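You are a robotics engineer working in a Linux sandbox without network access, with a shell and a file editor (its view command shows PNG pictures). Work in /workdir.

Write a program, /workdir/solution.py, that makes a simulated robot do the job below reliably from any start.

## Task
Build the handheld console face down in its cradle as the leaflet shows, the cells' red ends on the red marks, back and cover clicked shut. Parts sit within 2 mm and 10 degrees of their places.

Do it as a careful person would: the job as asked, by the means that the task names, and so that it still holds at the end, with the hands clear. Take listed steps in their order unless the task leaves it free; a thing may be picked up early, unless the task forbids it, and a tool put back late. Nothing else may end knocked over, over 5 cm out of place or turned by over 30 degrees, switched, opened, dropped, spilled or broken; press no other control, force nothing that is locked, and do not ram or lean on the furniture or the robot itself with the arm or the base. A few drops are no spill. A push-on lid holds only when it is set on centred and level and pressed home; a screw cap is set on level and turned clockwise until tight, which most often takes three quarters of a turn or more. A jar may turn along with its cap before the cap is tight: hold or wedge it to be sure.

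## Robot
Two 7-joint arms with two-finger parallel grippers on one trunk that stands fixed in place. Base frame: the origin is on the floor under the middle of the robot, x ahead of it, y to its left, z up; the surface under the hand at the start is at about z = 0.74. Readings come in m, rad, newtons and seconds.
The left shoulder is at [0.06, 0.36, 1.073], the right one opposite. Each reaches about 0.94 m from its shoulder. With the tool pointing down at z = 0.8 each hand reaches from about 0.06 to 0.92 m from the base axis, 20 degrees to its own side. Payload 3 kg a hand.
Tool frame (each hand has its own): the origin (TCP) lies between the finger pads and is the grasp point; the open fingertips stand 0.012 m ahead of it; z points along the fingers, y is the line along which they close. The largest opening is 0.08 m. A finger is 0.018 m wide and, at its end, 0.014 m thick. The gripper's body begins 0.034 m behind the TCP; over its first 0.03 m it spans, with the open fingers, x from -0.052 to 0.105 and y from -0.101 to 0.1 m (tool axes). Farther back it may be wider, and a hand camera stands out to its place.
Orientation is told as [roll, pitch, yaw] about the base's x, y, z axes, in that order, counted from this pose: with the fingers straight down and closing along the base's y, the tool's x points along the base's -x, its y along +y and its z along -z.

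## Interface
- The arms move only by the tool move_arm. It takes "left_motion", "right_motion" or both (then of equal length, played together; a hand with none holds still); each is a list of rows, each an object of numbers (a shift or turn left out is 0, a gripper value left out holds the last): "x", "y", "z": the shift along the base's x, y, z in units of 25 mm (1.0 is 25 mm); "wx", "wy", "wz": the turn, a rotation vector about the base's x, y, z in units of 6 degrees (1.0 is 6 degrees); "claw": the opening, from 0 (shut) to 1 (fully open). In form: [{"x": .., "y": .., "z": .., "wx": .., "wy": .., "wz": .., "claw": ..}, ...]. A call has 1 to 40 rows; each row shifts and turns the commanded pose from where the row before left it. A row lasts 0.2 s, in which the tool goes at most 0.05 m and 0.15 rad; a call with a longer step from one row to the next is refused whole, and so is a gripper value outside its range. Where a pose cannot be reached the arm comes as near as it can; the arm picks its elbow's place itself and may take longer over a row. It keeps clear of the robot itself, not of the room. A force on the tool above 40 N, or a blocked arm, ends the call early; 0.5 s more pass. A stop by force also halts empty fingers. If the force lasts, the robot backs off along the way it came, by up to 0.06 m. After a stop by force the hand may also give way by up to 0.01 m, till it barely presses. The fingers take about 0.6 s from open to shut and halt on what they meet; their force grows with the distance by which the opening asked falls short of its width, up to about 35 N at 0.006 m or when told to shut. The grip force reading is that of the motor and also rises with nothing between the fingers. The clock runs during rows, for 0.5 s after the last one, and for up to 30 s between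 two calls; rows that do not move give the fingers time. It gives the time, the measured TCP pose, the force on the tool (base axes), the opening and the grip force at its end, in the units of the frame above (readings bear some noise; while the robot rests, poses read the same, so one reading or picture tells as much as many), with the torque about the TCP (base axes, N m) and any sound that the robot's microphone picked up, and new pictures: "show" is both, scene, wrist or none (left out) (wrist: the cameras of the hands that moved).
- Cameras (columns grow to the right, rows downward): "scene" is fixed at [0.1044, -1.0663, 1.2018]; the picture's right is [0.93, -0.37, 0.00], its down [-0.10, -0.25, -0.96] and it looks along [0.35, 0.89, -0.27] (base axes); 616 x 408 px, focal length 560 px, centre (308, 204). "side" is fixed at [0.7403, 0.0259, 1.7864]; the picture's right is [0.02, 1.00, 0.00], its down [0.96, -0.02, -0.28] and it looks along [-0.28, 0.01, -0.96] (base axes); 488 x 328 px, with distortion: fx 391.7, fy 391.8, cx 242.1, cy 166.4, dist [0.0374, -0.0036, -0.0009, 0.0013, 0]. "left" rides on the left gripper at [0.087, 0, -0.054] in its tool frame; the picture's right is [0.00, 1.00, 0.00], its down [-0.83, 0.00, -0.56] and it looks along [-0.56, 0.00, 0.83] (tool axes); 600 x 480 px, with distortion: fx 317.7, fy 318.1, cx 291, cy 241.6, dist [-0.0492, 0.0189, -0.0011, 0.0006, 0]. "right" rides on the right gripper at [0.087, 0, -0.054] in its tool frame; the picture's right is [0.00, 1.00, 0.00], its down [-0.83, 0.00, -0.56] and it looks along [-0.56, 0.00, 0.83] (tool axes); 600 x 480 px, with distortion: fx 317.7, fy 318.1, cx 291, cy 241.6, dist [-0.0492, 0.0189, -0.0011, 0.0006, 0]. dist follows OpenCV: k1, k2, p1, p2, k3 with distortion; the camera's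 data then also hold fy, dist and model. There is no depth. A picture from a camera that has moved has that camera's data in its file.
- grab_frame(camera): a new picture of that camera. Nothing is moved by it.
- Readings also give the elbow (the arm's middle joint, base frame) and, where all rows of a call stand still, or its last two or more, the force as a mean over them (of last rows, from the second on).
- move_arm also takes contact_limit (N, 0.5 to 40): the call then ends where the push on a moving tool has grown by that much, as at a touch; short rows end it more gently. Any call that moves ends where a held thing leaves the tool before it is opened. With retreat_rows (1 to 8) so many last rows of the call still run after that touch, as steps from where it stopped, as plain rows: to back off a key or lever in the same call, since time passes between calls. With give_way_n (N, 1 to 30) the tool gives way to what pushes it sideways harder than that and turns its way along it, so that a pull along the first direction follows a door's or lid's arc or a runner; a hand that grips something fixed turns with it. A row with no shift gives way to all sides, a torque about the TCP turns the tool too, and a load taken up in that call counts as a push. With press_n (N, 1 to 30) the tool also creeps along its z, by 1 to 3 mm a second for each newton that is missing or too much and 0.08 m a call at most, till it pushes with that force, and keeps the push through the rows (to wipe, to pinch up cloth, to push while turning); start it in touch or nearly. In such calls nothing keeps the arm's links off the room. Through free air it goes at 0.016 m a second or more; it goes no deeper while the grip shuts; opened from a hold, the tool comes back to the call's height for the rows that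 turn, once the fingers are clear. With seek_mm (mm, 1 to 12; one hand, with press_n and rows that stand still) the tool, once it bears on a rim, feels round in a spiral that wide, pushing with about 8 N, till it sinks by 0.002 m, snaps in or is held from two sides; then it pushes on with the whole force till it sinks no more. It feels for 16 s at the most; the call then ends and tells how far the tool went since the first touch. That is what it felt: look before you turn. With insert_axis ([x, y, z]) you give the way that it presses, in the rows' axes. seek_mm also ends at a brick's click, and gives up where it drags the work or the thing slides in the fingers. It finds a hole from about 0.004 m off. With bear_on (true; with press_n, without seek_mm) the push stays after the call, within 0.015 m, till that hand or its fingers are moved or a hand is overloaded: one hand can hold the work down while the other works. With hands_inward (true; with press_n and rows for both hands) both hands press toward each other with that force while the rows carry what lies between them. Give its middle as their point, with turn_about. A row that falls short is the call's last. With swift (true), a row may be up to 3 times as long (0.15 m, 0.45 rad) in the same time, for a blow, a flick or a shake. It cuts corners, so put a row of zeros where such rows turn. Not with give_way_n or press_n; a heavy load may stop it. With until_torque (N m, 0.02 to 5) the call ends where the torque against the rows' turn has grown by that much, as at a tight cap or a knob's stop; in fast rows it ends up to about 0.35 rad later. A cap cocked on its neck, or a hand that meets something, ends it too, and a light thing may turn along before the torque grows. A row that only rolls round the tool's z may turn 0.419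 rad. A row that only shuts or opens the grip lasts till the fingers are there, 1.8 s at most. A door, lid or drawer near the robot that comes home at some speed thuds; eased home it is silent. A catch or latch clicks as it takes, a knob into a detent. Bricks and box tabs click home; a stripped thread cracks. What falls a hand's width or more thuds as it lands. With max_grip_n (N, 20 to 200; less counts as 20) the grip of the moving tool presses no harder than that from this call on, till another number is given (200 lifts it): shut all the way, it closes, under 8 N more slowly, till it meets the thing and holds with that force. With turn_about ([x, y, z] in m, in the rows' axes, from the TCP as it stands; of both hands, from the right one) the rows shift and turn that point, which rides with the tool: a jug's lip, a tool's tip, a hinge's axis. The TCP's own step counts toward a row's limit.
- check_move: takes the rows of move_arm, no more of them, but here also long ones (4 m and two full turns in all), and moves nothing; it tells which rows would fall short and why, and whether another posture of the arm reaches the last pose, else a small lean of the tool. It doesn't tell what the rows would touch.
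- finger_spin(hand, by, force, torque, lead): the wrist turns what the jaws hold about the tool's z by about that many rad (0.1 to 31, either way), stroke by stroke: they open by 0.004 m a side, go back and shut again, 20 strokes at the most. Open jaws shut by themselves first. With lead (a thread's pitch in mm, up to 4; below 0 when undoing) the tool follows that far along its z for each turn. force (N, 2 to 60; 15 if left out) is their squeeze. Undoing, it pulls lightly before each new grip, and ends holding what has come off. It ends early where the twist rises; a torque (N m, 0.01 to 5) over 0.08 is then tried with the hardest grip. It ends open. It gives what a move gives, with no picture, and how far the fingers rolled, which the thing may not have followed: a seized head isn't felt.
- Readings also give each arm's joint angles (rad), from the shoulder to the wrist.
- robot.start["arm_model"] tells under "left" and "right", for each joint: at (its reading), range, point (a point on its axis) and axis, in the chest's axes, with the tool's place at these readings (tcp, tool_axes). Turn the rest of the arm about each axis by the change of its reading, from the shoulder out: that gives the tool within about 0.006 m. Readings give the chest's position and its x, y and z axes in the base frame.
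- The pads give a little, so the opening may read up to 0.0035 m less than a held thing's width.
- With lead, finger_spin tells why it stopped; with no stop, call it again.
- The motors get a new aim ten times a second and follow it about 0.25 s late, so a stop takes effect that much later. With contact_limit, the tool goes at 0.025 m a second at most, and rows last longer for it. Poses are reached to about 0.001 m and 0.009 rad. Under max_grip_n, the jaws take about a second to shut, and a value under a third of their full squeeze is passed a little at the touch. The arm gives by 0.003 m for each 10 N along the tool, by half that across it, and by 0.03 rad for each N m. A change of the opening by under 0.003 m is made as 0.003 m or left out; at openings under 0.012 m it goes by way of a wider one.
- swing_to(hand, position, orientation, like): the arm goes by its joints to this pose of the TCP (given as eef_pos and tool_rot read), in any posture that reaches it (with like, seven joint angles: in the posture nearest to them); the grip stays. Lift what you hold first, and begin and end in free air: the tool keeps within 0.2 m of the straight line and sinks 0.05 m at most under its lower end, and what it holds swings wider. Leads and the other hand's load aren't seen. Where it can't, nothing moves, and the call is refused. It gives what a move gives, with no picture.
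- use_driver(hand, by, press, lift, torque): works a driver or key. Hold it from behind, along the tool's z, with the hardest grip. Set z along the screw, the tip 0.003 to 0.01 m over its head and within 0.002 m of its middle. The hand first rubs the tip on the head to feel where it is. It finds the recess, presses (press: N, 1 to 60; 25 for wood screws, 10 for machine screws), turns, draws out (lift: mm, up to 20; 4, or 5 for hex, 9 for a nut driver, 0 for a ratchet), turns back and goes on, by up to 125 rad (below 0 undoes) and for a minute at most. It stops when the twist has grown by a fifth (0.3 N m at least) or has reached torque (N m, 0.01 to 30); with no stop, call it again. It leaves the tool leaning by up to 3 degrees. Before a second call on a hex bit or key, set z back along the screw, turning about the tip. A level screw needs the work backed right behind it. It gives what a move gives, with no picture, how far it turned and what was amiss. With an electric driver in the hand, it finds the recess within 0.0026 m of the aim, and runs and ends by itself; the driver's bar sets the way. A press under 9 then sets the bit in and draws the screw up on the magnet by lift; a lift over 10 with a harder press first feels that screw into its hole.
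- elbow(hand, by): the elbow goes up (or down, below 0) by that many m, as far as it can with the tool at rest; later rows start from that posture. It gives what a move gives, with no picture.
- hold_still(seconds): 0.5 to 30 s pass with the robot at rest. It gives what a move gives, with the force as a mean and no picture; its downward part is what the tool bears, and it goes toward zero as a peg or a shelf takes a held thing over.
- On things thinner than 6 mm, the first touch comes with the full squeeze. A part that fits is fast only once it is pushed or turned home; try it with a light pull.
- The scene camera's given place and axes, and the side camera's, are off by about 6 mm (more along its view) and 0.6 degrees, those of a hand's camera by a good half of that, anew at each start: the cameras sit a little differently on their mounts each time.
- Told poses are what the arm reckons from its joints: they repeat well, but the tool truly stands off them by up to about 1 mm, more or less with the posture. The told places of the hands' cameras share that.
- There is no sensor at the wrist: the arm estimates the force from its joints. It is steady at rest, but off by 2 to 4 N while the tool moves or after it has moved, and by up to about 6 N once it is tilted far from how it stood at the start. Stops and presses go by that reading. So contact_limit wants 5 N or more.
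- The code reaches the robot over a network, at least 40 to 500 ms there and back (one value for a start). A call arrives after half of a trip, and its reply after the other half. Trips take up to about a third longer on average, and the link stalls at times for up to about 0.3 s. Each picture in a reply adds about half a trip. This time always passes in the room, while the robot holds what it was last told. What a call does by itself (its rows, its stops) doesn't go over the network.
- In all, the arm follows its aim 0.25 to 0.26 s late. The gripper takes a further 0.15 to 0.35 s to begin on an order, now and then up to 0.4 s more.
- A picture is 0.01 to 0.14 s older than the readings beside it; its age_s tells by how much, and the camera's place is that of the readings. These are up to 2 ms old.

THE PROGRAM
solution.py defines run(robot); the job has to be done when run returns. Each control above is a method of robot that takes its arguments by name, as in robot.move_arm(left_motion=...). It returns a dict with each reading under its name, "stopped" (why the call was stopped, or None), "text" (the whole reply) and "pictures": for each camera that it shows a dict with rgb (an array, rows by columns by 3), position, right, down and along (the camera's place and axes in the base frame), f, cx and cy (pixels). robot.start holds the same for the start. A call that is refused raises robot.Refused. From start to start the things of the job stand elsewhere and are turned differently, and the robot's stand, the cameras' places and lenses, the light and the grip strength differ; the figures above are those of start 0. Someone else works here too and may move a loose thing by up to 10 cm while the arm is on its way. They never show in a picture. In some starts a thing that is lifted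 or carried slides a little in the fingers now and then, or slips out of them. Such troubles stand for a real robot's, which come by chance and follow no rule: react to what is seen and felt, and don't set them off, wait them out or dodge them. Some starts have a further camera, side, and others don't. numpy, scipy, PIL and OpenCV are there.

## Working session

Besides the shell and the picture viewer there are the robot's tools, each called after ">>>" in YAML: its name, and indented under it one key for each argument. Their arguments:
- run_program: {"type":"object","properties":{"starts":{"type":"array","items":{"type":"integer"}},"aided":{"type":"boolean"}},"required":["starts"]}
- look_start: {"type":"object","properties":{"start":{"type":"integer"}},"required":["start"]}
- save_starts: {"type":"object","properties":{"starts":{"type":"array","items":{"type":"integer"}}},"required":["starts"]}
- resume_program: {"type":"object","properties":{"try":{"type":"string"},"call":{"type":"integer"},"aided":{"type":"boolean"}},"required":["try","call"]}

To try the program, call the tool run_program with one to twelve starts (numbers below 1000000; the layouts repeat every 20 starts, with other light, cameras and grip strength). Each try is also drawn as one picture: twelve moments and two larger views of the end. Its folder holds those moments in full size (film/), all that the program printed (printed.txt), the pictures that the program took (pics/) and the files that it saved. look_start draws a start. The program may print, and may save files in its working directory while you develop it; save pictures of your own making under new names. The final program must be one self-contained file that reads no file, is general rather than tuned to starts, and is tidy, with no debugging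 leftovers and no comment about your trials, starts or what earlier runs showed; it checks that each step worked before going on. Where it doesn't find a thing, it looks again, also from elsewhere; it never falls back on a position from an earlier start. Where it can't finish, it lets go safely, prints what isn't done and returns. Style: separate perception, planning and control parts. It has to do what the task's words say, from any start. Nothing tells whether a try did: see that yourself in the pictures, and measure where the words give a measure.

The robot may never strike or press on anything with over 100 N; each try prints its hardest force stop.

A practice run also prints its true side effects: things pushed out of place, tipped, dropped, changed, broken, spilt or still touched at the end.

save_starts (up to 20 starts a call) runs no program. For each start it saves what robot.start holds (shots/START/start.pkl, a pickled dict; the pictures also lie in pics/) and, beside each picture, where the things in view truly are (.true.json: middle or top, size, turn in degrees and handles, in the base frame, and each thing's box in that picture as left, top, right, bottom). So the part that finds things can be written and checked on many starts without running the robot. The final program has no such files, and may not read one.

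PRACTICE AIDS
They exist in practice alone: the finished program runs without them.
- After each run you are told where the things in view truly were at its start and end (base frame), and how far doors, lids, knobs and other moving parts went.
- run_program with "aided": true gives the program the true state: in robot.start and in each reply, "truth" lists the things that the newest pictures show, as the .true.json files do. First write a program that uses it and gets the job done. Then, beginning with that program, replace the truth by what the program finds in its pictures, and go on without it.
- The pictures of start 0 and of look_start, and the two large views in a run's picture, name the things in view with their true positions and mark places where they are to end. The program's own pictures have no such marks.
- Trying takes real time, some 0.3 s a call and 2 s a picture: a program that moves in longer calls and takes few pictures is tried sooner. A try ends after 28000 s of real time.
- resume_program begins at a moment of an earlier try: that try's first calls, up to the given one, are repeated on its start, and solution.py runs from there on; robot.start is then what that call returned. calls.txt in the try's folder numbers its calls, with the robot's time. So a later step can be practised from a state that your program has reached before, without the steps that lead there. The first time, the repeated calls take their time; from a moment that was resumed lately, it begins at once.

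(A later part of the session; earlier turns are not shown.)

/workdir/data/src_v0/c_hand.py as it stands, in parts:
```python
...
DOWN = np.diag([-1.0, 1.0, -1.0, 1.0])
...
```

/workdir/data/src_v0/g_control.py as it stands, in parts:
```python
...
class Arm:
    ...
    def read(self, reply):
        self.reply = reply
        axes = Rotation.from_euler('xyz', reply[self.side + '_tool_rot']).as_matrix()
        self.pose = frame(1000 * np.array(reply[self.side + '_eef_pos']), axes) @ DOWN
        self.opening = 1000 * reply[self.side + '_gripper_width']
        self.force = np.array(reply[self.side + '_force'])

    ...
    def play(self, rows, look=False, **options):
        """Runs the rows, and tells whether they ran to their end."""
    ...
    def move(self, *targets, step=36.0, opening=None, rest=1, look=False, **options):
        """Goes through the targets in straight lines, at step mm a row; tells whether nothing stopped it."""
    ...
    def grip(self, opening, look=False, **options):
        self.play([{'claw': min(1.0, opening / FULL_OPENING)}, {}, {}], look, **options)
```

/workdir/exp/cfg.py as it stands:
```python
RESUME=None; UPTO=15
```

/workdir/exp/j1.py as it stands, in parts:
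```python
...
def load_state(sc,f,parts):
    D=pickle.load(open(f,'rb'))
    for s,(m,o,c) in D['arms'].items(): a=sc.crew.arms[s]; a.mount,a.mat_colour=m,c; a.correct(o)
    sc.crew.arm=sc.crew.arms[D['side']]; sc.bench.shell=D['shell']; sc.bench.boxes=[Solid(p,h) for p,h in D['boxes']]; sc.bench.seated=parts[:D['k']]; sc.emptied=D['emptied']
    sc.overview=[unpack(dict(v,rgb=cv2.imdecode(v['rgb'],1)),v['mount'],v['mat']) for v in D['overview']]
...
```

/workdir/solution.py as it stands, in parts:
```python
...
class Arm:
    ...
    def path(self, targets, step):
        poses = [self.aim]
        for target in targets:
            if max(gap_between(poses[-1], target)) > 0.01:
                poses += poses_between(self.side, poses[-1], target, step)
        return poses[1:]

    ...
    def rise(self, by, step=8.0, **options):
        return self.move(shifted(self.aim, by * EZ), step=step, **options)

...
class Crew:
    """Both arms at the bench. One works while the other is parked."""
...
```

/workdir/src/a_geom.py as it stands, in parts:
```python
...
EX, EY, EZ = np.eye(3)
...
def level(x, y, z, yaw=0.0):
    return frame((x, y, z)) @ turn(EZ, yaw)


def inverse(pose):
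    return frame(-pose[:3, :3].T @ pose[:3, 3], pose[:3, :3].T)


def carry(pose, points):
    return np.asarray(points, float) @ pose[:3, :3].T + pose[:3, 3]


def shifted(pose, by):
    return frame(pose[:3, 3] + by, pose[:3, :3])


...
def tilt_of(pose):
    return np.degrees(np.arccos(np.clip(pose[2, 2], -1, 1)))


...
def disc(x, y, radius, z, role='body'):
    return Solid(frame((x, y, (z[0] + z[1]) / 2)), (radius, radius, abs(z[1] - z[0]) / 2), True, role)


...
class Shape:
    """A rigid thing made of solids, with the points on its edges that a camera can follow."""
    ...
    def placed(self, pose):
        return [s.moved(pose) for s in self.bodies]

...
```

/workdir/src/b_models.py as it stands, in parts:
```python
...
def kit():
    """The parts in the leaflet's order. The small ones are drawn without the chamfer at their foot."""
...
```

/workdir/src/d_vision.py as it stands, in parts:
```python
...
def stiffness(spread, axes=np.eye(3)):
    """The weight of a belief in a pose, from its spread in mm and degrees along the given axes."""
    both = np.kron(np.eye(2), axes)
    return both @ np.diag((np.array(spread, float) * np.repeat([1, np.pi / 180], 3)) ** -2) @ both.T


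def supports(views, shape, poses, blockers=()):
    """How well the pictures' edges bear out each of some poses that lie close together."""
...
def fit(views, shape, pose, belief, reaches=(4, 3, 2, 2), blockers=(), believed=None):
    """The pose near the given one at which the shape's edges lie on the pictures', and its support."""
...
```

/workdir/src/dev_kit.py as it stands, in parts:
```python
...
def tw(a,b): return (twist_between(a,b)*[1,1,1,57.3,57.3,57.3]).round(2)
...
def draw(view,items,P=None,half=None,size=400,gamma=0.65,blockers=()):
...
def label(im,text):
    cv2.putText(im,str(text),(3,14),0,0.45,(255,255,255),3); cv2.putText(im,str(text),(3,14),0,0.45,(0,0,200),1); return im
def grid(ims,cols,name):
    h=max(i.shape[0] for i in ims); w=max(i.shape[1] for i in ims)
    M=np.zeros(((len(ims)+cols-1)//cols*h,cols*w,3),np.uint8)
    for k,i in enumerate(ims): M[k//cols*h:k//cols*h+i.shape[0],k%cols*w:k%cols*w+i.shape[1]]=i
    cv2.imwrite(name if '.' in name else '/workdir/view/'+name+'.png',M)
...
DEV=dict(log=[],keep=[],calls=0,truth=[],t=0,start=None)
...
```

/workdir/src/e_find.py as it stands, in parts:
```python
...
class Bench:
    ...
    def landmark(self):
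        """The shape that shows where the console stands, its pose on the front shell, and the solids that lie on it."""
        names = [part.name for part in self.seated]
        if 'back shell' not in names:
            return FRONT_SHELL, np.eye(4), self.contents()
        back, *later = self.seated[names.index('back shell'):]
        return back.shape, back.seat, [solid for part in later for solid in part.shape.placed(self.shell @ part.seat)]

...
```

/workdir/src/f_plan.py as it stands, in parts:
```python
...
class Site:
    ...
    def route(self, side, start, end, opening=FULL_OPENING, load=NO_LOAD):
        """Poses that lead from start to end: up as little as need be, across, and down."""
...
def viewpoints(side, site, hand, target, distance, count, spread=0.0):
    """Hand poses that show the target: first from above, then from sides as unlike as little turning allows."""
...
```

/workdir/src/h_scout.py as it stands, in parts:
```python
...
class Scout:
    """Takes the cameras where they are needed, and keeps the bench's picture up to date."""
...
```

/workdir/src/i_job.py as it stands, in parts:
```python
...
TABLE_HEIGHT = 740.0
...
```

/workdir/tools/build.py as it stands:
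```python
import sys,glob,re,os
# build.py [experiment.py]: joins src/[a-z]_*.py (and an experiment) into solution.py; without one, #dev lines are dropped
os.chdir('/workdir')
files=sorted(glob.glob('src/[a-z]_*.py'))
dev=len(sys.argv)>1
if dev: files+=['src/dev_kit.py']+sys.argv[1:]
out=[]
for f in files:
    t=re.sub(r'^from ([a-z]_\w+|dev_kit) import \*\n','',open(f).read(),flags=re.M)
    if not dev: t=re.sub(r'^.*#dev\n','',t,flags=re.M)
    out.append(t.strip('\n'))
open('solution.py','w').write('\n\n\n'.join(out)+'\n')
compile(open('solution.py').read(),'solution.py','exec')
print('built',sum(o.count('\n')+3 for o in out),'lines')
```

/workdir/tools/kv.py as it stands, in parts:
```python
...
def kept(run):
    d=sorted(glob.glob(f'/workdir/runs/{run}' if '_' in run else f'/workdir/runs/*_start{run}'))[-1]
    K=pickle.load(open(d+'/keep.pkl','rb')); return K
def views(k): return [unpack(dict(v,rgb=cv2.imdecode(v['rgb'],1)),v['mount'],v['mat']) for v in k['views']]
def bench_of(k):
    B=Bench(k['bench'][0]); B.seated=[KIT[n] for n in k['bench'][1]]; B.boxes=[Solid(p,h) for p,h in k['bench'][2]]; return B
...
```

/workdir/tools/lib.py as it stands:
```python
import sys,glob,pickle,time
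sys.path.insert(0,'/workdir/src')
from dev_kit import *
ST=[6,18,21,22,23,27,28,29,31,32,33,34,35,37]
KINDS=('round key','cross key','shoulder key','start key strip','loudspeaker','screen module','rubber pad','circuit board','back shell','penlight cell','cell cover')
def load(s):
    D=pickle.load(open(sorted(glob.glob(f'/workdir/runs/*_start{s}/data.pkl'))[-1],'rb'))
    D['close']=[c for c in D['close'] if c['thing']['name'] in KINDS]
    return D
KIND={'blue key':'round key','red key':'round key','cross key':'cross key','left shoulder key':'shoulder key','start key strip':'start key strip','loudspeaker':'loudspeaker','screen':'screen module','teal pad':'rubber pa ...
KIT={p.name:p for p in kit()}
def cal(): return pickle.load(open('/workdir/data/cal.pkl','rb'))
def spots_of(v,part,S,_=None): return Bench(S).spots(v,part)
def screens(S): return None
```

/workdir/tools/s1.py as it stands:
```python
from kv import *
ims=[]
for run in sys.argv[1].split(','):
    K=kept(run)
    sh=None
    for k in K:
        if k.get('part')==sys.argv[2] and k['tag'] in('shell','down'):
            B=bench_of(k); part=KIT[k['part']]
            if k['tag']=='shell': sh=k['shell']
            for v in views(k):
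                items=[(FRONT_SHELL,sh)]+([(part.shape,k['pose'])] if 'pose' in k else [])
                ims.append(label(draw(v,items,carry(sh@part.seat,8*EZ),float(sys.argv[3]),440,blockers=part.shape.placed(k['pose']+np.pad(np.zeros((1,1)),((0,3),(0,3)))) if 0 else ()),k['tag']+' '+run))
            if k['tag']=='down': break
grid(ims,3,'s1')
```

View /workdir/view/s1.png

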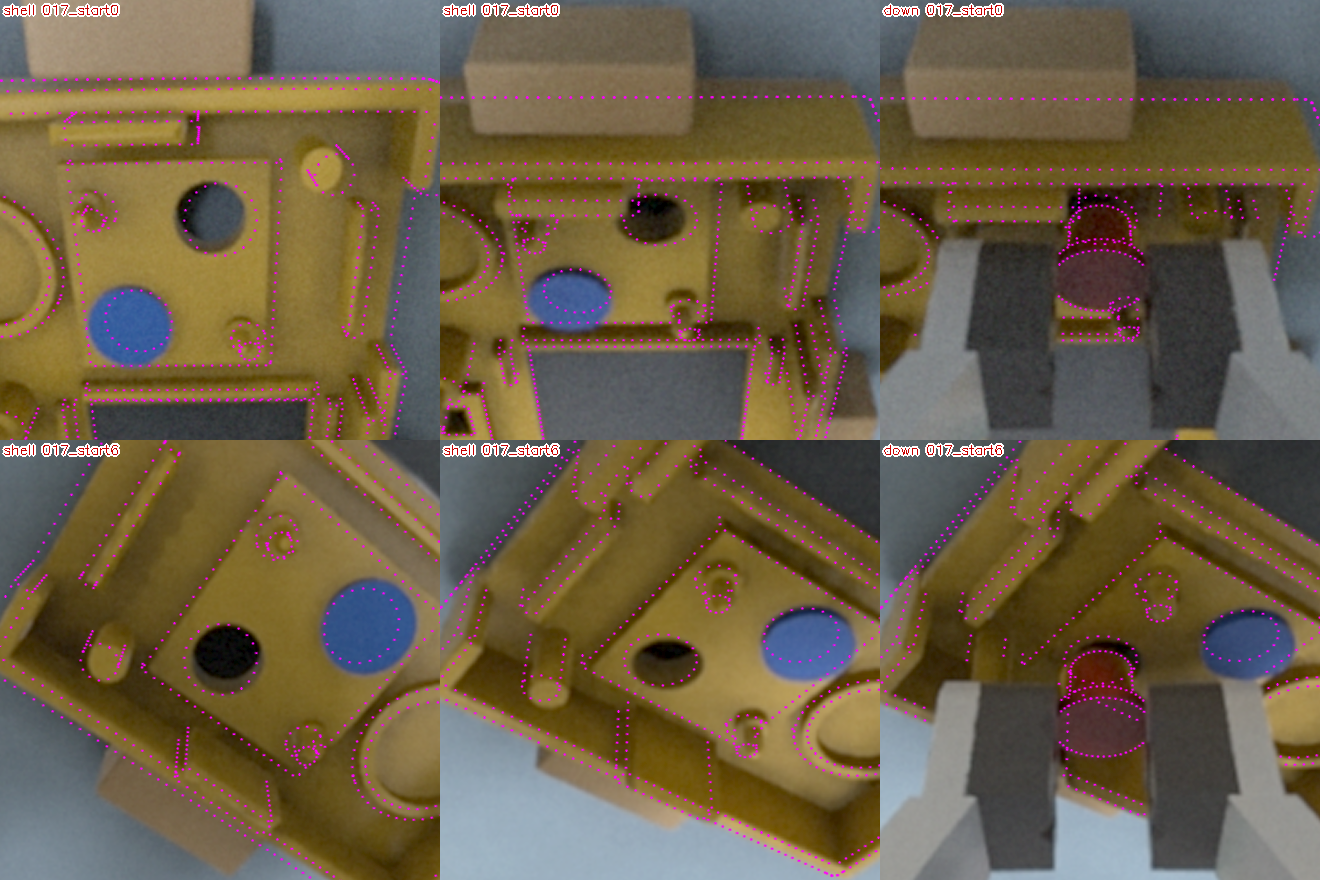

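```bash
cd /workdir && cat > tools/s2.py <<'P'
from kv import *
def wide(B,V,blockers):
    shape,seat,covers=B.landmark(); bl=covers+list(blockers)
    run=np.arange(-1.5,1.6,0.5)
    poses=[B.shell@level(x,y,0,yaw)@seat for yaw in np.arange(-2.7,2.71,0.3) for x in run for y in run]
    sc=supports(V,shape,poses,bl); p=poses[sc.argmax()]
    p,s=fit(V,shape,p,stiffness((1,1,0.7,0.1,0.1,0.4)),(3,3,2,2,2,2),bl)
    return p@inverse(seat),s
for run in sys.argv[1].split(','):
    K=kept('017_start'+run); out=[]
    t0=time.time()
    for k in K:
        if k['tag'] in('shell','check'):
            B=bench_of(k); part=KIT[k['part']]; V=views(k)
            bl=part.shape.placed(B.shell@part.seat) if k['tag']=='check' else []
            p,s=wide(B,V,bl); d=tw(B.shell,p); o=tw(k['shell'],p)
            out.append('%s%s(%.1f,%.1f,%.1f,%.1f|%.2f)%s'%(k['part'][:3] if k['tag']=='shell' else '', '' if k['tag']=='shell' else 'c',d[0],d[1],d[2],d[5],s,'!' if abs(o[5])>0.2 or max(abs(o[:2]))>0.3 else ''))
    print(run,' '.join(out),round(time.time()-t0))
P
(OMP_NUM_THREADS=1 python3 tools/s2.py 0,6,9,12 > /tmp/a.txt &  OMP_NUM_THREADS=1 python3 tools/s2.py 7,11,1 > /tmp/b.txt; wait; cat /tmp/a.txt /tmp/b.txt); for s in 0 6; do sed -n '/BLUE KEY/,/RED KEY/p' runs/017_start$s/log.txt | cut -c1-150; done
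```

```text
0 blu(0.5,0.0,0.3,0.0|0.57) c(0.4,0.0,0.1,1.7|0.57)! red(-0.2,0.1,0.3,1.4|0.40)! c(-0.2,-0.0,0.1,1.4|0.43)! 5
6 blu(0.1,-0.2,0.2,-0.0|0.53) c(-0.3,-0.6,0.2,1.1|0.53)! red(-0.3,-0.9,0.4,0.7|0.41)! c(-0.3,-0.5,0.1,1.1|0.52)! 4
9 blu(0.1,-0.1,0.5,0.0|0.56) c(-0.4,-0.4,-0.0,0.9|0.56) red(-0.4,-0.6,0.4,0.9|0.47)! c(-0.4,-0.4,0.2,0.9|0.55) cro(-0.5,-0.2,0.3,0.9|0.47) cro(-0.2,-0.2,0.3,0.9|0.49) c(-0.2,-0.0,0.1,0.9|0.49) lef(-0.3,-0.3,0.3,0.9|0.39)! lef(-0.4,-0.4,0.2,1.0|0.39)! c(-0.0,-0.6,-0.0,0.9|0.42) rig(-0.0,-0.2,0.5,0.8|0.46) c(-0.4,0.6,0.1,0.1|0.42) sta(-0.0,0.6,0.4,0.3|0.39) c(-0.4,0.4,0.2,0.1|0.40) lou(-0.3,0.4,0.3,0.1|0.52) c(-0.4,0.5,-0.2,-0.0|0.55) scr(-0.6,1.0,0.3,0.0|0.48)! c(-0.1,0.6,-0.1,0.2|0.55) tea(-0.2,0.4,0.1,0.2|0.52) c(-0.2,0.4,-0.1,0.2|0.53) c(-0.3,0.2,-0.2,0.7|0.46) pur(-0.4,0.3,0.1,0.8|0.41) c(-0.4,0.4,-0.1,0.8|0.41) 26
12 blu(-0.1,-0.4,0.1,-0.1|0.51) c(-0.1,-0.6,-0.1,0.0|0.50)! red(-0.1,-0.6,0.0,-0.1|0.52) c(-0.1,-0.5,-0.1,-0.0|0.51) cro(0.1,-0.4,0.2,-0.1|0.43) c(0.4,0.1,-0.3,0.1|0.40) lef(0.3,0.0,-0.0,-0.1|0.40) c(-0.5,-0.4,0.1,0.3|0.46) rig(-0.5,-0.4,0.2,0.4|0.45) c(-0.4,-0.3,0.0,0.0|0.45) sta(-0.4,-0.6,0.3,-0.0|0.46) c(-0.6,-0.5,0.1,0.1|0.40) lou(-0.8,-0.7,0.2,0.1|0.44)! lou(-1.2,-0.0,-0.1,-0.0|0.47)! c(-0.5,-0.5,-0.1,0.0|0.50) scr(-1.0,-0.4,0.3,-0.1|0.33)! c(-0.1,0.4,-0.2,-0.1|0.41) tea(-0.5,0.2,-0.2,-0.1|0.42) c(-0.3,-0.0,-0.2,-0.1|0.50) pur(-0.2,-0.5,0.2,-0.2|0.37) c(0.3,0.1,-0.5,-0.1|0.44) cir(0.4,0.5,-0.1,-0.3|0.43) c(0.0,0.3,-0.5,-0.1|0.42) bac(0.4,0.2,-0.1,-0.3|0.46) c(0.7,-0.9,0.1,-0.2|0.52)! c(0.3,-1.0,0.6,-0.1|0.51)! c(0.5,-1.0,0.8,-0.1|0.52)! bac(-0.5,1.3,0.2,-0.1|0.09) bac(0.5,-0.3,0.2,-0.9|0.02)! c(-0.4,1.7,0.9,-0.2|0.41)! c(0.1,-0.4,0.3,-0.1|0.45) c(0.1,-0.5,-0.2,0.0|0.44) nea(0.8,-0.0,-0.3,0.1|0.39)! nea(-0.2,0.4,-0.5,0.1|0.43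)! c(-0.1,0.4,-0.6,-0.4|0.44) c(-0.4,-0.5,-0.3,-0.3|0.50) far(0.3,1.0,-0.3,-0.3|0.38)! c(-0.1,0.4,-0.6,-0.4|0.49) c(0.1,0.1,-0.4,-0.3|0.52) cov(0.6,1.0,-0.1,-0.2|0.40)! c(0.3,0.5,-0.6,-0.3|0.59) c(1.0,-0.6,-0.7,-0.1|0.61) 37
7 blu(-0.2,-0.0,0.4,0.1|0.58) c(-0.1,-0.0,0.4,0.1|0.54) red(-0.3,-0.4,0.4,-0.2|0.53) c(-0.2,-0.1,0.2,0.1|0.57) cro(-0.2,0.1,0.1,-0.0|0.48) c(0.1,0.1,0.0,0.0|0.50) lef(0.1,-0.2,0.1,-0.1|0.37) c(-0.2,-0.6,0.0,-0.2|0.51) rig(0.0,-0.2,0.4,-0.2|0.46) c(-0.6,0.1,-0.4,-0.3|0.47) sta(-0.4,-0.6,0.1,-0.3|0.50) c(-0.1,-0.5,-0.3,-0.3|0.50) lou(-0.2,-0.6,0.5,-0.3|0.48) c(0.0,-0.5,-0.2,-0.3|0.51) scr(-0.1,0.1,0.3,-0.3|0.50) c(-0.2,0.2,-0.2,-0.3|0.50) tea(-0.6,0.1,0.0,-0.1|0.49) c(-0.1,-0.1,-0.1,-1.7|0.53)! pur(-0.2,-0.1,0.3,-1.7|0.42)! c(-0.0,0.0,0.2,-1.7|0.45)! cir(-0.1,-0.1,0.1,-1.9|0.36)! c(0.0,-0.4,-0.5,-0.5|0.45) bac(-0.0,-0.5,0.1,-0.4|0.45) c(-0.4,-0.1,0.1,-0.6|0.39) c(0.1,-0.7,0.0,-0.5|0.48) nea(-0.2,0.0,-0.4,-0.5|0.41) c(-0.3,-0.6,-0.4,-0.1|0.49) c(0.1,-1.0,-0.5,-0.1|0.51)! far(0.1,-0.6,-0.2,-0.1|0.40) c(-0.1,-0.2,-0.4,-0.1|0.50) c(0.1,-0.5,-0.6,-0.1|0.55) cov(0.1,0.9,0.2,0.0|0.47)! c(0.2,-0.4,-0.7,-0.2|0.62) c(1.1,-0.5,-0.7,-0.2|0.61) 33
11 blu(0.1,-0.2,0.2,-0.0|0.53) c(0.4,-0.7,0.0,-0.2|0.51) red(0.0,-0.8,0.2,-0.3|0.47) c(0.5,-0.8,0.1,-0.2|0.52) cro(0.3,-0.6,0.4,-0.2|0.41)! c(0.4,-0.3,0.0,-0.2|0.44) lef(0.6,-0.6,0.2,-0.2|0.39) c(0.3,-0.6,0.4,-0.1|0.50) rig(0.5,-1.1,0.2,-0.2|0.38)! rig(0.2,-0.6,0.2,-0.3|0.40)! c(-0.6,0.4,-0.0,-0.5|0.46) sta(-0.2,0.0,0.4,-0.4|0.41) c(-0.2,0.3,0.2,-0.5|0.43) lou(-0.3,0.1,0.3,-0.3|0.44) c(-0.3,0.1,-0.1,-0.5|0.49) scr(-0.4,0.4,0.2,-0.5|0.46) c(-0.3,0.5,-0.1,-0.5|0.46) tea(-0.5,-0.0,0.3,-0.5|0.44) c(-0.3,0.1,-0.0,-0.5|0.49) pur(-0.2,0.2,0.1,-0.5|0.41) c(-0.4,0.5,-0.0,-0.4|0.41) cir(-0.5,0.3,0.2,-0.3|0.45) c(-0.2,0.4,-0.1,-0.4|0.49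) bac(-0.1,0.4,0.1,-0.4|0.53) c(0.3,0.3,-0.4,-0.3|0.45) c(0.8,0.3,-0.7,0.1|0.45) nea(0.1,0.1,-0.4,0.0|0.40) c(1.6,0.4,-0.0,-2.9|0.19)! nea(0.0,-1.6,-0.1,-0.6|0.17)! 30
1 blu(0.1,-0.0,0.2,0.0|0.56) c(-0.1,-0.1,0.1,1.5|0.55)! red(-0.3,-0.3,0.1,1.5|0.56)! c(-0.5,-0.1,0.3,0.7|0.57) cro(-0.5,-0.0,0.2,0.6|0.51) c(0.2,0.5,-0.0,0.1|0.48) lef(0.0,0.4,0.5,-0.1|0.47) lef(0.0,0.4,0.6,-0.1|0.48) c(-0.5,-0.2,0.3,0.2|0.53) rig(-0.2,-0.2,0.2,0.3|0.46) c(0.0,-0.0,0.2,0.4|0.48) sta(0.3,-0.1,0.3,0.4|0.47) c(0.2,-0.2,0.2,0.4|0.48) lou(0.0,0.0,0.5,0.4|0.51) c(-0.5,0.4,0.2,-0.0|0.51) scr(-0.6,0.6,0.3,-0.1|0.48) c(-0.5,0.5,-0.1,-0.1|0.52) tea(-0.4,0.6,0.1,-0.0|0.49)! c(0.3,0.1,-0.1,-1.1|0.52)! pur(0.2,0.0,-0.0,-1.2|0.41) pur(0.3,0.4,0.0,-1.1|0.44) pur(0.3,0.3,-0.0,-1.2|0.44)! c(0.3,0.4,0.1,-1.0|0.47) cir(0.2,0.1,0.2,-1.1|0.47)! c(0.2,-0.3,0.0,-1.0|0.52) bac(0.0,-0.2,0.3,-1.0|0.46)! c(0.2,-0.6,-0.1,-1.0|0.54) c(-0.3,-0.1,1.1,-0.9|0.47) nea(-0.2,-0.1,-0.4,-0.9|0.45) c(-0.3,-0.6,-0.5,-0.9|0.50)! c(-0.2,-0.1,-0.5,-0.8|0.53) far(-0.5,-0.1,-0.2,-0.7|0.42)! c(0.1,0.3,-0.5,-0.6|0.50)! c(-0.3,0.4,-0.5,-0.5|0.57) cov(0.2,0.1,-0.4,-0.5|0.46) cov(0.4,0.1,-0.2,-0.3|0.45) c(0.5,0.3,-0.5,-0.2|0.61) c(0.2,0.1,-0.5,-0.0|0.62) 34
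 135.1 BLUE KEY
 144.6   seen right [ -51.6 -335.8   -6.5] tilt 0 doubt 0.15 sup 0.63 worth 3.83 n3 TRUE [-0.7 -0.5 -0.2] tilt 0
 144.6   plan SEAT right w 13 open 22 lean 5>5 yaw 98>128 drop 2.0 tcp [ 0.7 -0.6 19.8]  
 153.2    shell [ 0.37  0.05  0.2  -0.06 -0.16 -0.03] 0.57
 158.3    refined [ 0.16 -0.25 -0.    0.    0.    0.  ] 0.67
 162.1    settle 0 [-0.33  0.05 -0.16] [ 0.1   0.01 -0.08]
 164.0    gripped 11.9 of 13.0 20.0
 166.6    lifted [ 0.   -0.1   0.12 -0.06 -0.02  0.  ] 0.56 11.9
 171.3    hover [ 0.06 -0.11 -0.04  0.37 -0.1  -0.03] 0.53 11.9 entry 8.8 drop 3.8
 180.2    settle 7 [0.02 0.07 0.17] [ 0.14 -0.22  0.  ]
 181.8    down [-0.16 -0.08  3.74  0.14 -0.22  0.12] [-2.2  0.   0.1]
 194.7   CHECK [-0.5  -0.12 -0.19] [ 1.  -0.6 -0. ] 0.75 TRUE [-2.  -0.6 -0.7] tilt 0
 194.7 RED KEY
 131.7 BLUE KEY
 141.3   seen right [-137.1   22.9   -6.2] tilt 0 doubt 0.18 sup 0.61 worth 3.56 n3 TRUE [ 0.3 -0.3  0.2] tilt 0
 141.3   plan SEAT right w 13 open 22 lean 0>0 yaw 136>127 drop 3.2 tcp [ 0.   0.  19.8]  
 148.7    shell [ 0.06 -0.25  0.25 -0.01  0.01 -0.04] 0.53
 153.3    refined [ 0.08 -0.05  0.01  0.    0.   -0.  ] 0.63
 156.1    settle 0 [ 0.03 -0.05 -0.01] [-0.04 -0.04 -0.17]
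 158.4    gripped 12.0 of 13.0 20.4
 160.9    lifted [-0.    0.   -1.11 -0.17 -0.06  0.  ] 0.53 12.0
 163.7    hover [ 0.02  0.03 -0.05 -0.48 -0.59  0.  ] 0.52 12.0 entry 8.7 drop 4.0
 171.3    settle 6 [-0.1  -0.2   0.32] [ 0.36 -0.18 -0.07]
 172.9    down [-0.86 -0.12  3.38 -0.04  0.16 -0.07] [0.1 0.5 2.6]
 185.6   CHECK [-0.3   0.24 -0.01] [0.8 0.7 0.2] 0.72 TRUE [-0.8 -0.3  0. ] tilt 0
 185.6 RED KEY
```

```bash
cd /workdir && for s in 0 6 9 1 12 7 11 2 3 4 8 10; do echo -n "$s "; sed -n '/BLUE KEY/,/RED KEY/p' runs/017_start$s/log.txt | grep -E 'plan SEAT|hover|down' | tail -3| cut -c8-150 | sed -E 's/.*(lean [0-9>]+ yaw [-0-9>]+).*/\1/; s/.*(entry.*)/\1/' | tr '\n' ' '; echo; done; for s in 9 1 12 7 11 3 8 10; do echo -n "$s "; sed -n '/TEAL/,/PURPLE/p' runs/017_start$s/log.txt | grep -E 'plan SEAT|hover|down' | head -3| cut -c8-150 | sed -E 's/.*(w 3.).*(lean [0-9>]+ yaw [-0-9>]+).*(tcp.*)/\1 \2 \3/; s/.*(entry.*)/\1/' | tr '\n' ' '; echo; done;  OMP_NUM_THREADS=1 python3 tools/s1.py 017_start0,017_start6 'blue key' 36
```

```text
0 lean 5>5 yaw 98>128 entry 8.8 drop 3.8    down [-0.16 -0.08  3.74  0.14 -0.22  0.12] [-2.2  0.   0.1] 
6 lean 0>0 yaw 136>127 entry 8.7 drop 4.0    down [-0.86 -0.12  3.38 -0.04  0.16 -0.07] [0.1 0.5 2.6] 
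9 lean 0>0 yaw 148>127 entry 8.5 drop 1.8    down [-0.22 -0.46  2.05  0.29 -0.03 -0.07] [-2.  -2.4  0.4] 
1 lean 5>5 yaw 88>128 entry 8.8 drop 3.6    down [-0.09  0.18  3.4  -0.11 -0.13 -0.07] [-1.   0.7 -1.7] 
12 lean 0>0 yaw 116>127 entry 8.9 drop 3.7    down [-0.31 -0.07  3.7   0.11 -0.19  0.08] [ 3.   3.1 -3.5] 
7 lean 0>0 yaw 136>127 entry 10.0 drop 10.0    down [ 0.15 -0.22  9.89  0.39 -0.09 -0.05] [-2.   0.1  0.3] 
11 lean 0>0 yaw 128>127 entry 8.7 drop 3.3    down [ 0.21 -0.28  3.84  0.09  0.07 -0.02] [ 1.6 -1.6 -1.3] 
2 lean 5>5 yaw -57>-52 entry 9.5 drop 9.5    down [-0.04  0.19  9.33  0.1  -0.24 -0.04] [-0.1  0.1 -0.3] 
3 lean 5>5 yaw 124>128 entry 8.6 drop 2.6    down [-0.    0.08  3.06  0.15 -0.25 -0.01] [0.6 0.6 0.7] 
4 lean 0>0 yaw 122>127 entry 9.2 drop 9.2    down [ 0.19  0.22  9.38 -0.03 -0.08 -0.08] [ 0.6  1.5 -0.1] 
8 lean 5>5 yaw 130>128 entry 9.3 drop 9.3    down [ 0.05  0.    9.16 -0.29  0.1   0.29] [ 0.  -0.8  1.6] 
10 lean 5>5 yaw 122>128 entry 8.5 drop 8.4    down [-0.3  -0.02  8.5   0.08 -0.08  0.09] [ 0.6 -0.7  1.4] 
9 w 33 lean 0>0 yaw 90>90 tcp [ 0.   0.  11.8]   entry 5.5 drop 5.5    down [ 0.19  0.26  5.49 -0.31  0.39 -0.19] [-3.2  0.8 -1.6] 
1 w 33 lean 0>0 yaw 90>90 tcp [ 0.   0.  11.8]   entry 5.2 drop 5.2    down [-0.1   0.04  5.26  0.02  0.16 -0.35] [-0.3 -0.2 -1. ] 
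12 w 33 lean 0>0 yaw 90>90 tcp [ 0.   0.  11.8]   entry 6.7 drop 6.7    down [ 0.34 -0.07  6.62 -0.02  0.24 -0.07] [ 1.8  1.9 -3.2] 
7 w 33 lean 0>0 yaw 90>90 tcp [ 0.   0.  11.8]   entry 5.9 drop 5.9    down [ 0.02  0.17  6.33 -0.07 -0.01 -0.34] [ 0.  -0.2 -1.1] 
11 w 33 lean 0>0 yaw 90>90 tcp [ 0.   0.  11.8]   entry 7.1 drop 7.1    down [ 0.01 -0.05  6.77  0.26 -0.02  0.06] [1.5 0.8 0.2] 
3 w 33 lean 0>0 yaw 90>90 tcp [ 0.   0.  11.8]   entry 5.3 drop 5.1    down [-0.04 -0.18  5.37  0.18 -0.03  0.07] [ 1.6 -0.2  1.3] 
8 w 33 lean 0>0 yaw 90>90 tcp [ 0.   0.  11.8]   entry 5.1 drop 4.9    down [-0.19 -0.18  5.48  0.28  0.3   0.12] [ 0.3 -0.6  0. ] 
10 w 33 lean 0>0 yaw 90>90 tcp [ 0.   0.  11.8]   entry 5.2 drop 5.2    down [ 0.04  0.06  5.11  0.12 -0.22 -0.06] [-0.4  1.8  3. ] 
```

View /workdir/view/s1.png

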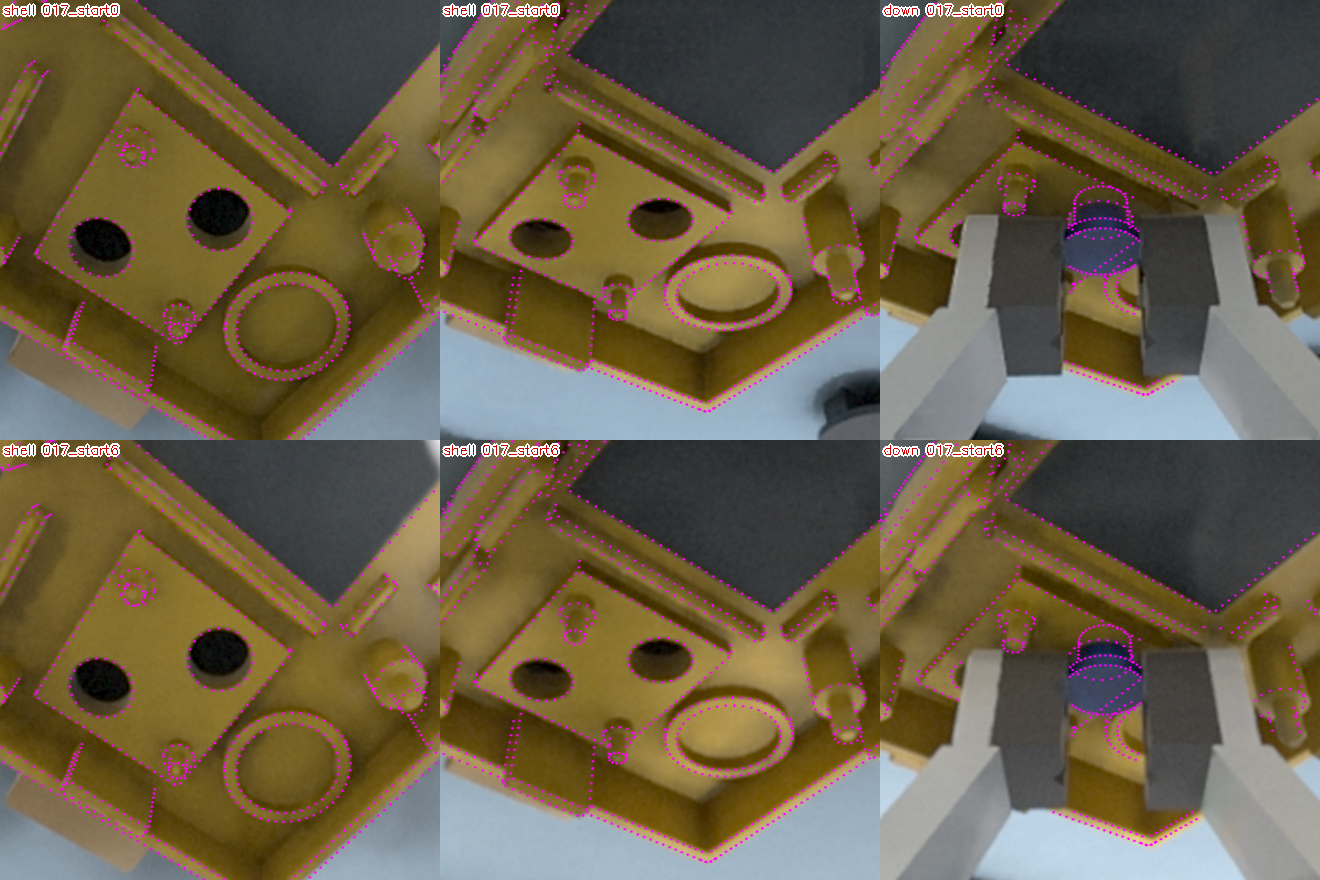

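```bash
cd /workdir && cat > tools/s3.py <<'P'
from kv import *
ims=[]
for spec in sys.argv[1].split(','):
    run,name=spec.split(':'); K=[k for k in kept(run) if name in k.get('part','')]
    sh=[k for k in K if k['tag']=='shell'][0]['shell']; d=[k for k in K if k['tag']=='down'][0]; c=[k for k in K if k['tag']=='check'][0]; part=KIT[d['part']]
    pins=Shape([disc(x,y,1.5,(11,12.6)) for x,y in ((-6.5, 64), (15.5, 44), (-8.5, -41.5), (16.5, -66.5))],0.7)
    P=carry(sh@part.seat,4*EZ)
    ims.append(label(draw(views(d)[0],[(pins,sh)],P,25,440),spec+' down'))
    ims.append(label(draw(views(c)[0],[],P,25,440),'check'))
    ims.append(label(draw(views(c)[1],[],P,25,440),'check'))
grid(ims,3,'s1')
P
OMP_NUM_THREADS=1 python3 tools/s3.py 017_start9:teal,017_start9:purple,017_start10:teal
```

```text
(no output)
```

View /workdir/view/s1.png

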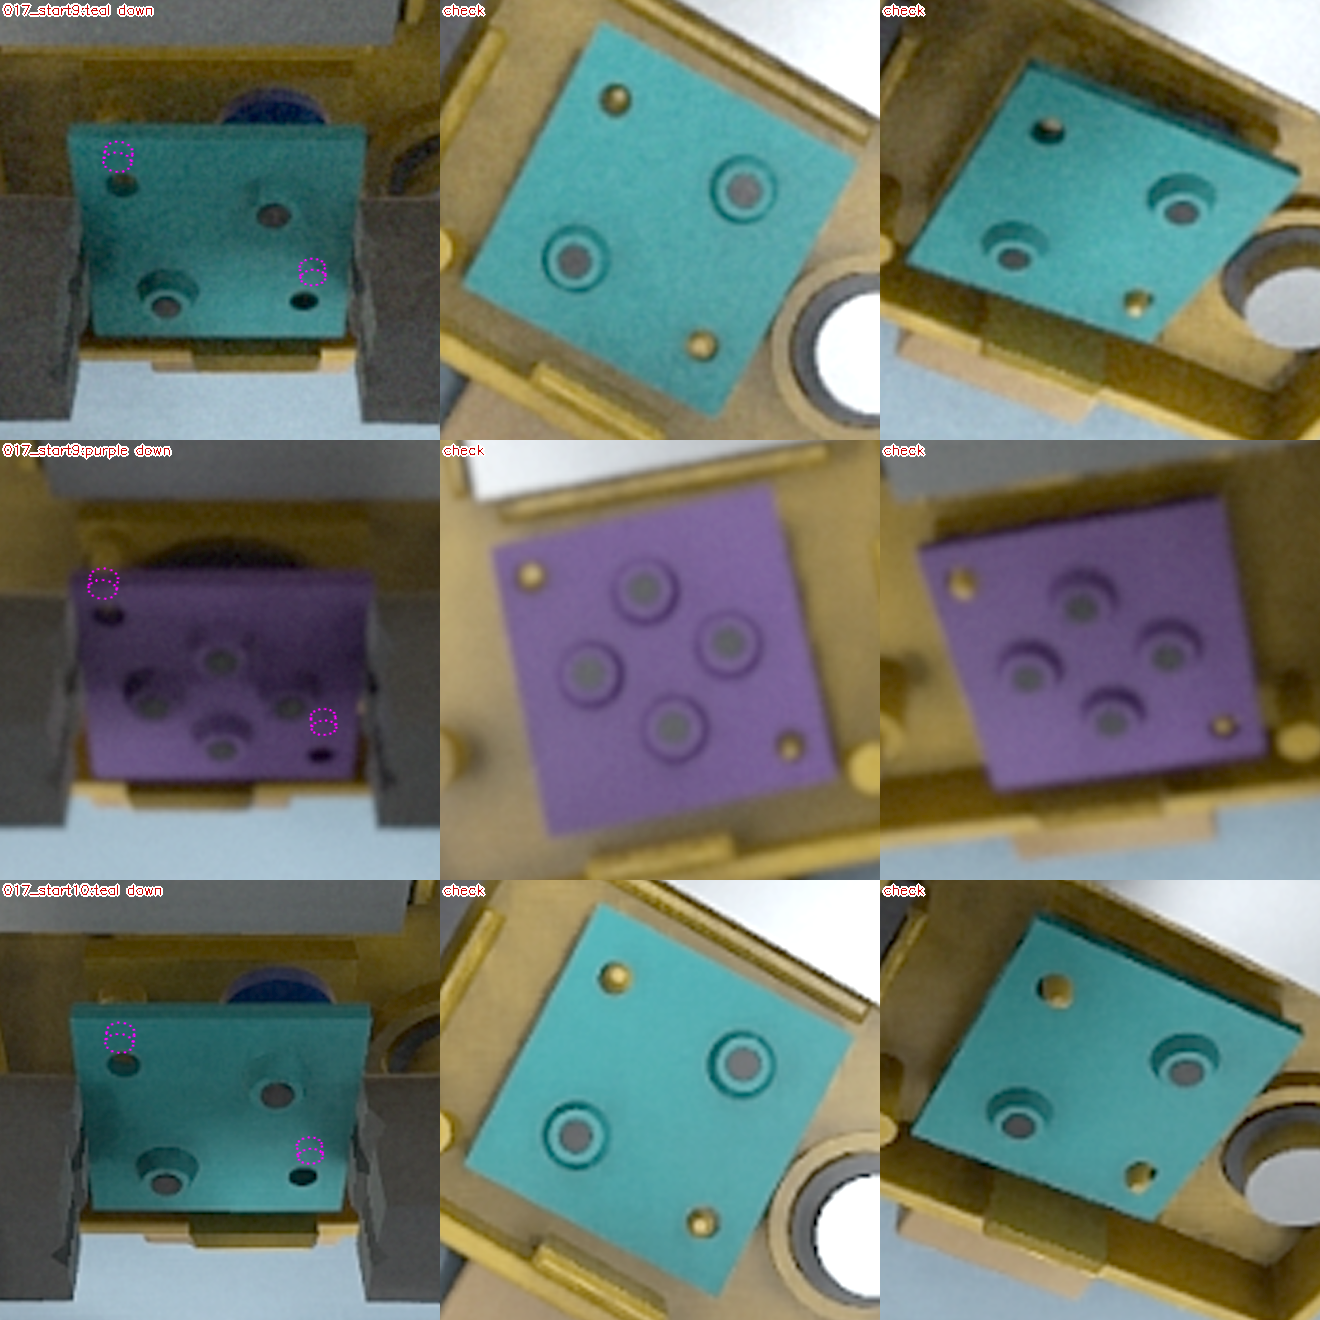

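```bash
cd /workdir && cat > exp/x11.py <<'P'
def run(robot):
    crew=Crew(robot,TABLE_HEIGHT); sc=Scout(crew); bench=DEV['bench']=crew.bench; parts=kit()
    load_state(sc,'/workdir/runs/017_start11/state12.pkl',parts); arm=crew.arm=crew.arms['right']; part=parts[12]
    def tell(tag):
        r=robot.move_arm(right_motion=[{}],show='both'); arm.read(r)
        print(tag,r['t'],arm.pose[:3,3].round(1),arm.force.round(1),round(arm.opening,1),[(t['name'][:6],t['centre'],t.get('tilt')) for t in r['truth'] if t['name'] in('back shell','penlight cell')])
    tell('down')
    arm.grip(53.6); tell('open')
    for k in range(2): arm.rise(10); tell('rise')
    seat=bench.shell@part.seat
    pose=crew.viewpoints(carry(seat,14*EZ),115+part.shape.radius,3)[0]
    way=arm.path(crew.route(arm.aim,pose,solids=part.shape.placed(shifted(seat,8*EZ))),40)
    print([(p[:3,3].round(0),round(tilt_of(p@DOWN))) for p in way])
    for k in range(0,len(way),3):
        arm.move(*way[k:k+3],opening=80); tell('way')
P
python3 tools/build.py exp/cfg.py exp/j1.py exp/x11.py; awk '$2>1039 && $2<1050' runs/017_start11/calls.txt
```

```text
built 1882 lines
441 1039.7 s move_arm
442 1040.9 s move_arm
443 1041.7 s move_arm
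444 1043.5 s move_arm
445 1045.0 s move_arm
446 1048.7 s move_arm
```

>>> resume_program:
  try: "017_start11"
  call: 442
  aided: true

```text
start 11: the program ran to its end; ended at 1060 s after 15 calls; force stops 0; side effects: none; picture: runs/018_start11/film.png
truly, at the start (base frame, m): cross key middle [0.577, -0.154, 0.759], turned -109.0 degrees; round key middle [0.65, -0.151, 0.759], turned 29.0 degrees; round key middle [0.565, -0.097, 0.759], turned 14.0 degrees; start key strip middle [0.547, -0.343, 0.744], turned -90.0 degrees; shoulder key middle [0.565, 0.034, 0.759], turned -104.0 degrees; shoulder key middle [0.664, -0.321, 0.759], turned 37.0 degrees; rubber pad middle [0.722, -0.239, 0.764], turned -90.0 degrees; rubber pad middle [0.722, -0.339, 0.764], turned -90.0 degrees; screen module middle [0.807, -0.249, 0.764], turned -90.0 degrees; loudspeaker middle [0.773, -0.184, 0.758], turned -65.0 degrees; circuit board middle [0.692, 0.171, 0.767], turned -90.0 degrees; back shell middle [0.825, 0.233, 0.765], turned 158.0 degrees; penlight cell middle [0.596, 0.116, 0.766], turned -90.0 degrees; penlight cell middle [0.596, 0.026, 0.766], turned -90.0 degrees; cell cover middle [0.54, 0.206, 0.759], turned 115.0 degrees; patch lead middle [0.605, -0.556, 0.743]
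truly, at the end (base frame, m): cross key middle [0.74, -0.112, 0.764], turned -92.0 degrees; round key middle [0.75, 0.003, 0.771], turned 18.0 degrees; round key middle [0.736, -0.012, 0.77], turned 1.0 degrees; shoulder key middle [0.774, -0.113, 0.769], turned -92.0 degrees; shoulder key middle [0.777, -0.006, 0.775], turned -91.0 degrees; rubber pad middle [0.74, -0.113, 0.772], turned -92.0 degrees; rubber pad middle [0.743, -0.005, 0.778], turned -92.0 degrees; screen module middle [0.745, -0.059, 0.77], turned -91.0 degrees; loudspeaker middle [0.714, -0.003, 0.775], turned -46.0 degrees; circuit board middle [0.737, -0.059, 0.782], turned -92.0 degrees; back shell middle [0.737, -0.06, 0.79], turned -92.0 degrees; penlight cell middle [0.728, -0.06, 0.804], turned 88.0 degrees; penlight cell middle [0.596, 0.026, 0.766], turned -90.0 degrees; cell cover middle [0.54, 0.206, 0.759], turned 115.0 degrees; front shell middle [0.737, -0.059, 0.774], turned -92.0 degrees; handheld project board middle [0.707, -0.059, 0.754], turned -90.0 degrees
down 1041.9 [728.1 -58.9 809.2] [1.5 1.1 2. ] 49.5 [('back s', [0.737, -0.059, 0.786], 0), ('penlig', [0.728, -0.059, 0.799], 7), ('penlig', [0.596, 0.026, 0.766], 8)]
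open 1045.2 [727.9 -58.9 808.5] [ 1.  -0.6 -0.4] 57.8 [('back s', [0.737, -0.059, 0.787], 0), ('penlig', [0.728, -0.059, 0.8], 7), ('penlig', [0.596, 0.026, 0.766], 8)]
rise 1048.0 [728.3 -59.  818.3] [ 2.6 -0.6 -4. ] 57.8 [('back s', [0.737, -0.059, 0.797], 0), ('penlig', [0.728, -0.059, 0.81], 7), ('penlig', [0.596, 0.026, 0.766], 8)]
rise 1050.2 [728.3 -58.9 828.2] [ 1.   0.  -3.5] 57.8 [('back s', [0.737, -0.059, 0.807], 0), ('penlig', [0.728, -0.059, 0.82], 7), ('penlig', [0.596, 0.026, 0.766], 8)]
[(array([730., -62., 830.]), 3), (array([732., -65., 832.]), 6), (array([733., -68., 833.]), 9), (array([735., -71., 835.]), 12), (array([737., -74., 837.]), 14), (array([738., -77., 838.]), 17), (array([740., -80., 840.]), 20), (array([742., -83., 841.]), 23), (array([744., -86., 843.]), 26), (array([745., -89., 845.]), 28), (array([747., -92., 846.]), 31), (array([749., -95., 848.]), 34)]
way 1053.1 [733.1 -67.8 833.2] [ 1.1 -1.   1. ] 79.9 [('back s', [0.737, -0.06, 0.79], 3), ('penlig', [0.728, -0.06, 0.804], 8), ('penlig', [0.596, 0.026, 0.766], 8)]
way 1055.4 [738.6 -76.4 837.6] [ 0.3 -2.1  0.9] 79.9 [('back s', [0.737, -0.06, 0.79], 3), ('penlig', [0.728, -0.06, 0.804], 8), ('penlig', [0.596, 0.026, 0.766], 8)]
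way 1057.7 [743.4 -86.4 843.5] [ 0.4 -1.8 -0.6] 79.9 [('back s', [0.737, -0.06, 0.79], 3), ('penlig', [0.728, -0.06, 0.804], 8), ('penlig', [0.596, 0.026, 0.766], 8)]
way 1060.1 [748.4 -94.4 847.6] [ 2.  -0.3 -0.4] 79.9 [('back s', [0.737, -0.06, 0.79], 3), ('penlig', [0.728, -0.06, 0.804], 8), ('penlig', [0.596, 0.026, 0.766], 8)]
```

```bash
cd /workdir && cat > exp/x12.py <<'P'
def run(robot):
    crew=Crew(robot,TABLE_HEIGHT); arm=crew.arms['right']
    def call(rows,**k):
        t=arm.reply['t']; arm.play(rows,**k); return '%.1f(%.1fs)'%(arm.opening,arm.reply['t']-t)
    print('ramp',call([{'claw':47/80},{},{}]),arm.reply['right_gripper_force'],call([{'claw':53.6/80},{},{}]),arm.pose[2,3])
    arm.rise(2.5)
    e=0.002
    for name,pre in (('direct',None),('via47',47),('via49',49)):
        out=[]
        for n in (0,0,0,0,1,1,1,2,2):
            arm.grip(0,max_grip_n=20); w=arm.opening
            if pre: arm.grip(pre)
            w2=arm.opening; e=-e
            out.append('%.1f %.1f>'%(w,w2)+call([{'claw':53.6/80,'z':e}]+[{'x':e} for _ in range(n)])+'>'+call([{}])[:4])
        print(name,' | '.join(out))
P
python3 tools/build.py exp/cfg.py exp/j1.py exp/x12.py
```

```text
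built 1882 lines
```

>>> resume_program:
  try: "017_start11"
  call: 442
  aided: true

```text
start 11: the program ran to its end; ended at 1148 s after 102 calls; force stops 0; side effects: pocket back is still touched; picture: runs/019_start11/film.png
truly, at the start (base frame, m): cross key middle [0.577, -0.154, 0.759], turned -109.0 degrees; round key middle [0.65, -0.151, 0.759], turned 29.0 degrees; round key middle [0.565, -0.097, 0.759], turned 14.0 degrees; start key strip middle [0.547, -0.343, 0.744], turned -90.0 degrees; shoulder key middle [0.565, 0.034, 0.759], turned -104.0 degrees; shoulder key middle [0.664, -0.321, 0.759], turned 37.0 degrees; rubber pad middle [0.722, -0.239, 0.764], turned -90.0 degrees; rubber pad middle [0.722, -0.339, 0.764], turned -90.0 degrees; screen module middle [0.807, -0.249, 0.764], turned -90.0 degrees; loudspeaker middle [0.773, -0.184, 0.758], turned -65.0 degrees; circuit board middle [0.692, 0.171, 0.767], turned -90.0 degrees; back shell middle [0.825, 0.233, 0.765], turned 158.0 degrees; penlight cell middle [0.596, 0.116, 0.766], turned -90.0 degrees; penlight cell middle [0.596, 0.026, 0.766], turned -90.0 degrees; cell cover middle [0.54, 0.206, 0.759], turned 115.0 degrees; patch lead middle [0.605, -0.556, 0.743]
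truly, at the end (base frame, m): back shell middle [0.737, -0.059, 0.789], turned -90.0 degrees; penlight cell middle [0.728, -0.059, 0.803], turned 90.0 degrees; penlight cell middle [0.596, 0.026, 0.766], turned -90.0 degrees; cell cover middle [0.54, 0.206, 0.759], turned 115.0 degrees; front shell middle [0.737, -0.059, 0.773], turned -90.0 degrees; handheld project board middle [0.707, -0.059, 0.754], turned -90.0 degrees; handheld leaflet middle [0.969, -0.076, 0.873], turned -91.0 degrees; patch lead middle [0.606, 0.501, 0.743]; patch lead middle [0.605, 0.433, 0.743]; phono plug middle [0.698, 0.522, 0.746], turned -90.0 degrees; phono plug middle [0.698, 0.48, 0.746], turned -90.0 degrees; power plug middle [0.699, 0.454, 0.746], turned -90.0 degrees; power plug middle [0.699, 0.412, 0.746], turned -90.0 degrees
ramp 49.5(1.2s) 16.8 57.8(2.4s) 809.1
direct 57.8 57.8>57.8(0.8s)>57.8 | 57.8 57.8>57.8(0.8s)>57.8 | 57.8 57.8>57.8(0.8s)>57.8 | 57.8 57.8>57.8(0.8s)>57.8 | 57.8 57.8>57.8(1.0s)>57.8 | 57.8 57.8>57.8(1.0s)>57.8 | 57.8 57.8>57.8(1.0s)>57.8 | 57.8 57.8>57.8(1.2s)>57.8 | 57.8 57.8>57.8(1.3s)>57.8
via47 57.8 57.8>57.8(0.8s)>57.8 | 57.8 57.8>57.8(0.8s)>57.8 | 57.8 57.8>57.8(0.8s)>57.8 | 57.8 57.8>57.8(0.8s)>57.8 | 57.8 57.8>57.8(1.0s)>57.8 | 57.8 57.8>57.8(1.0s)>57.8 | 57.8 57.8>57.8(1.0s)>57.8 | 57.8 57.8>57.8(1.2s)>57.8 | 57.8 57.8>57.8(1.2s)>57.8
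via49 57.8 57.8>57.8(0.8s)>57.8 | 57.8 57.8>57.8(0.8s)>57.8 | 57.8 57.8>57.8(0.8s)>57.8 | 57.8 57.8>57.8(0.8s)>57.8 | 57.8 57.8>57.8(1.0s)>57.8 | 57.8 57.8>57.8(1.0s)>57.8 | 57.8 57.8>57.8(1.0s)>57.8 | 57.8 57.8>57.8(1.2s)>57.8 | 57.8 57.8>57.8(1.2s)>57.8
```

```bash
cd /workdir && cat > exp/x12.py <<'P'
def run(robot):
    crew=Crew(robot,TABLE_HEIGHT); arm=crew.arms['right']
    def call(rows,**k):
        t=arm.reply['t']; arm.play(rows,**k); return '%.1f(%.1f)'%(arm.opening,arm.reply['t']-t)
    arm.rise(2.5)
    e=0.002
    for to in (52.7,53.6,56,60):
        out=[]
        for n in (0,0,1,1,2,3,4,5,-1):
            arm.grip(0,max_grip_n=20); w=arm.opening; e=-e
            out.append('%.0f>'%w+(call([{'claw':to/80,'z':e}]+[{'x':e*(-1)**k} for k in range(n)]) if n>=0 else call([{'claw':to/80}]))+'>'+call([{}])[:4]+'>'+call([{}]*3)[:4])
        print(to,' | '.join(out))
    arm.rise(20)
P
python3 tools/build.py exp/cfg.py exp/j1.py exp/x12.py
```

```text
built 1880 lines
```

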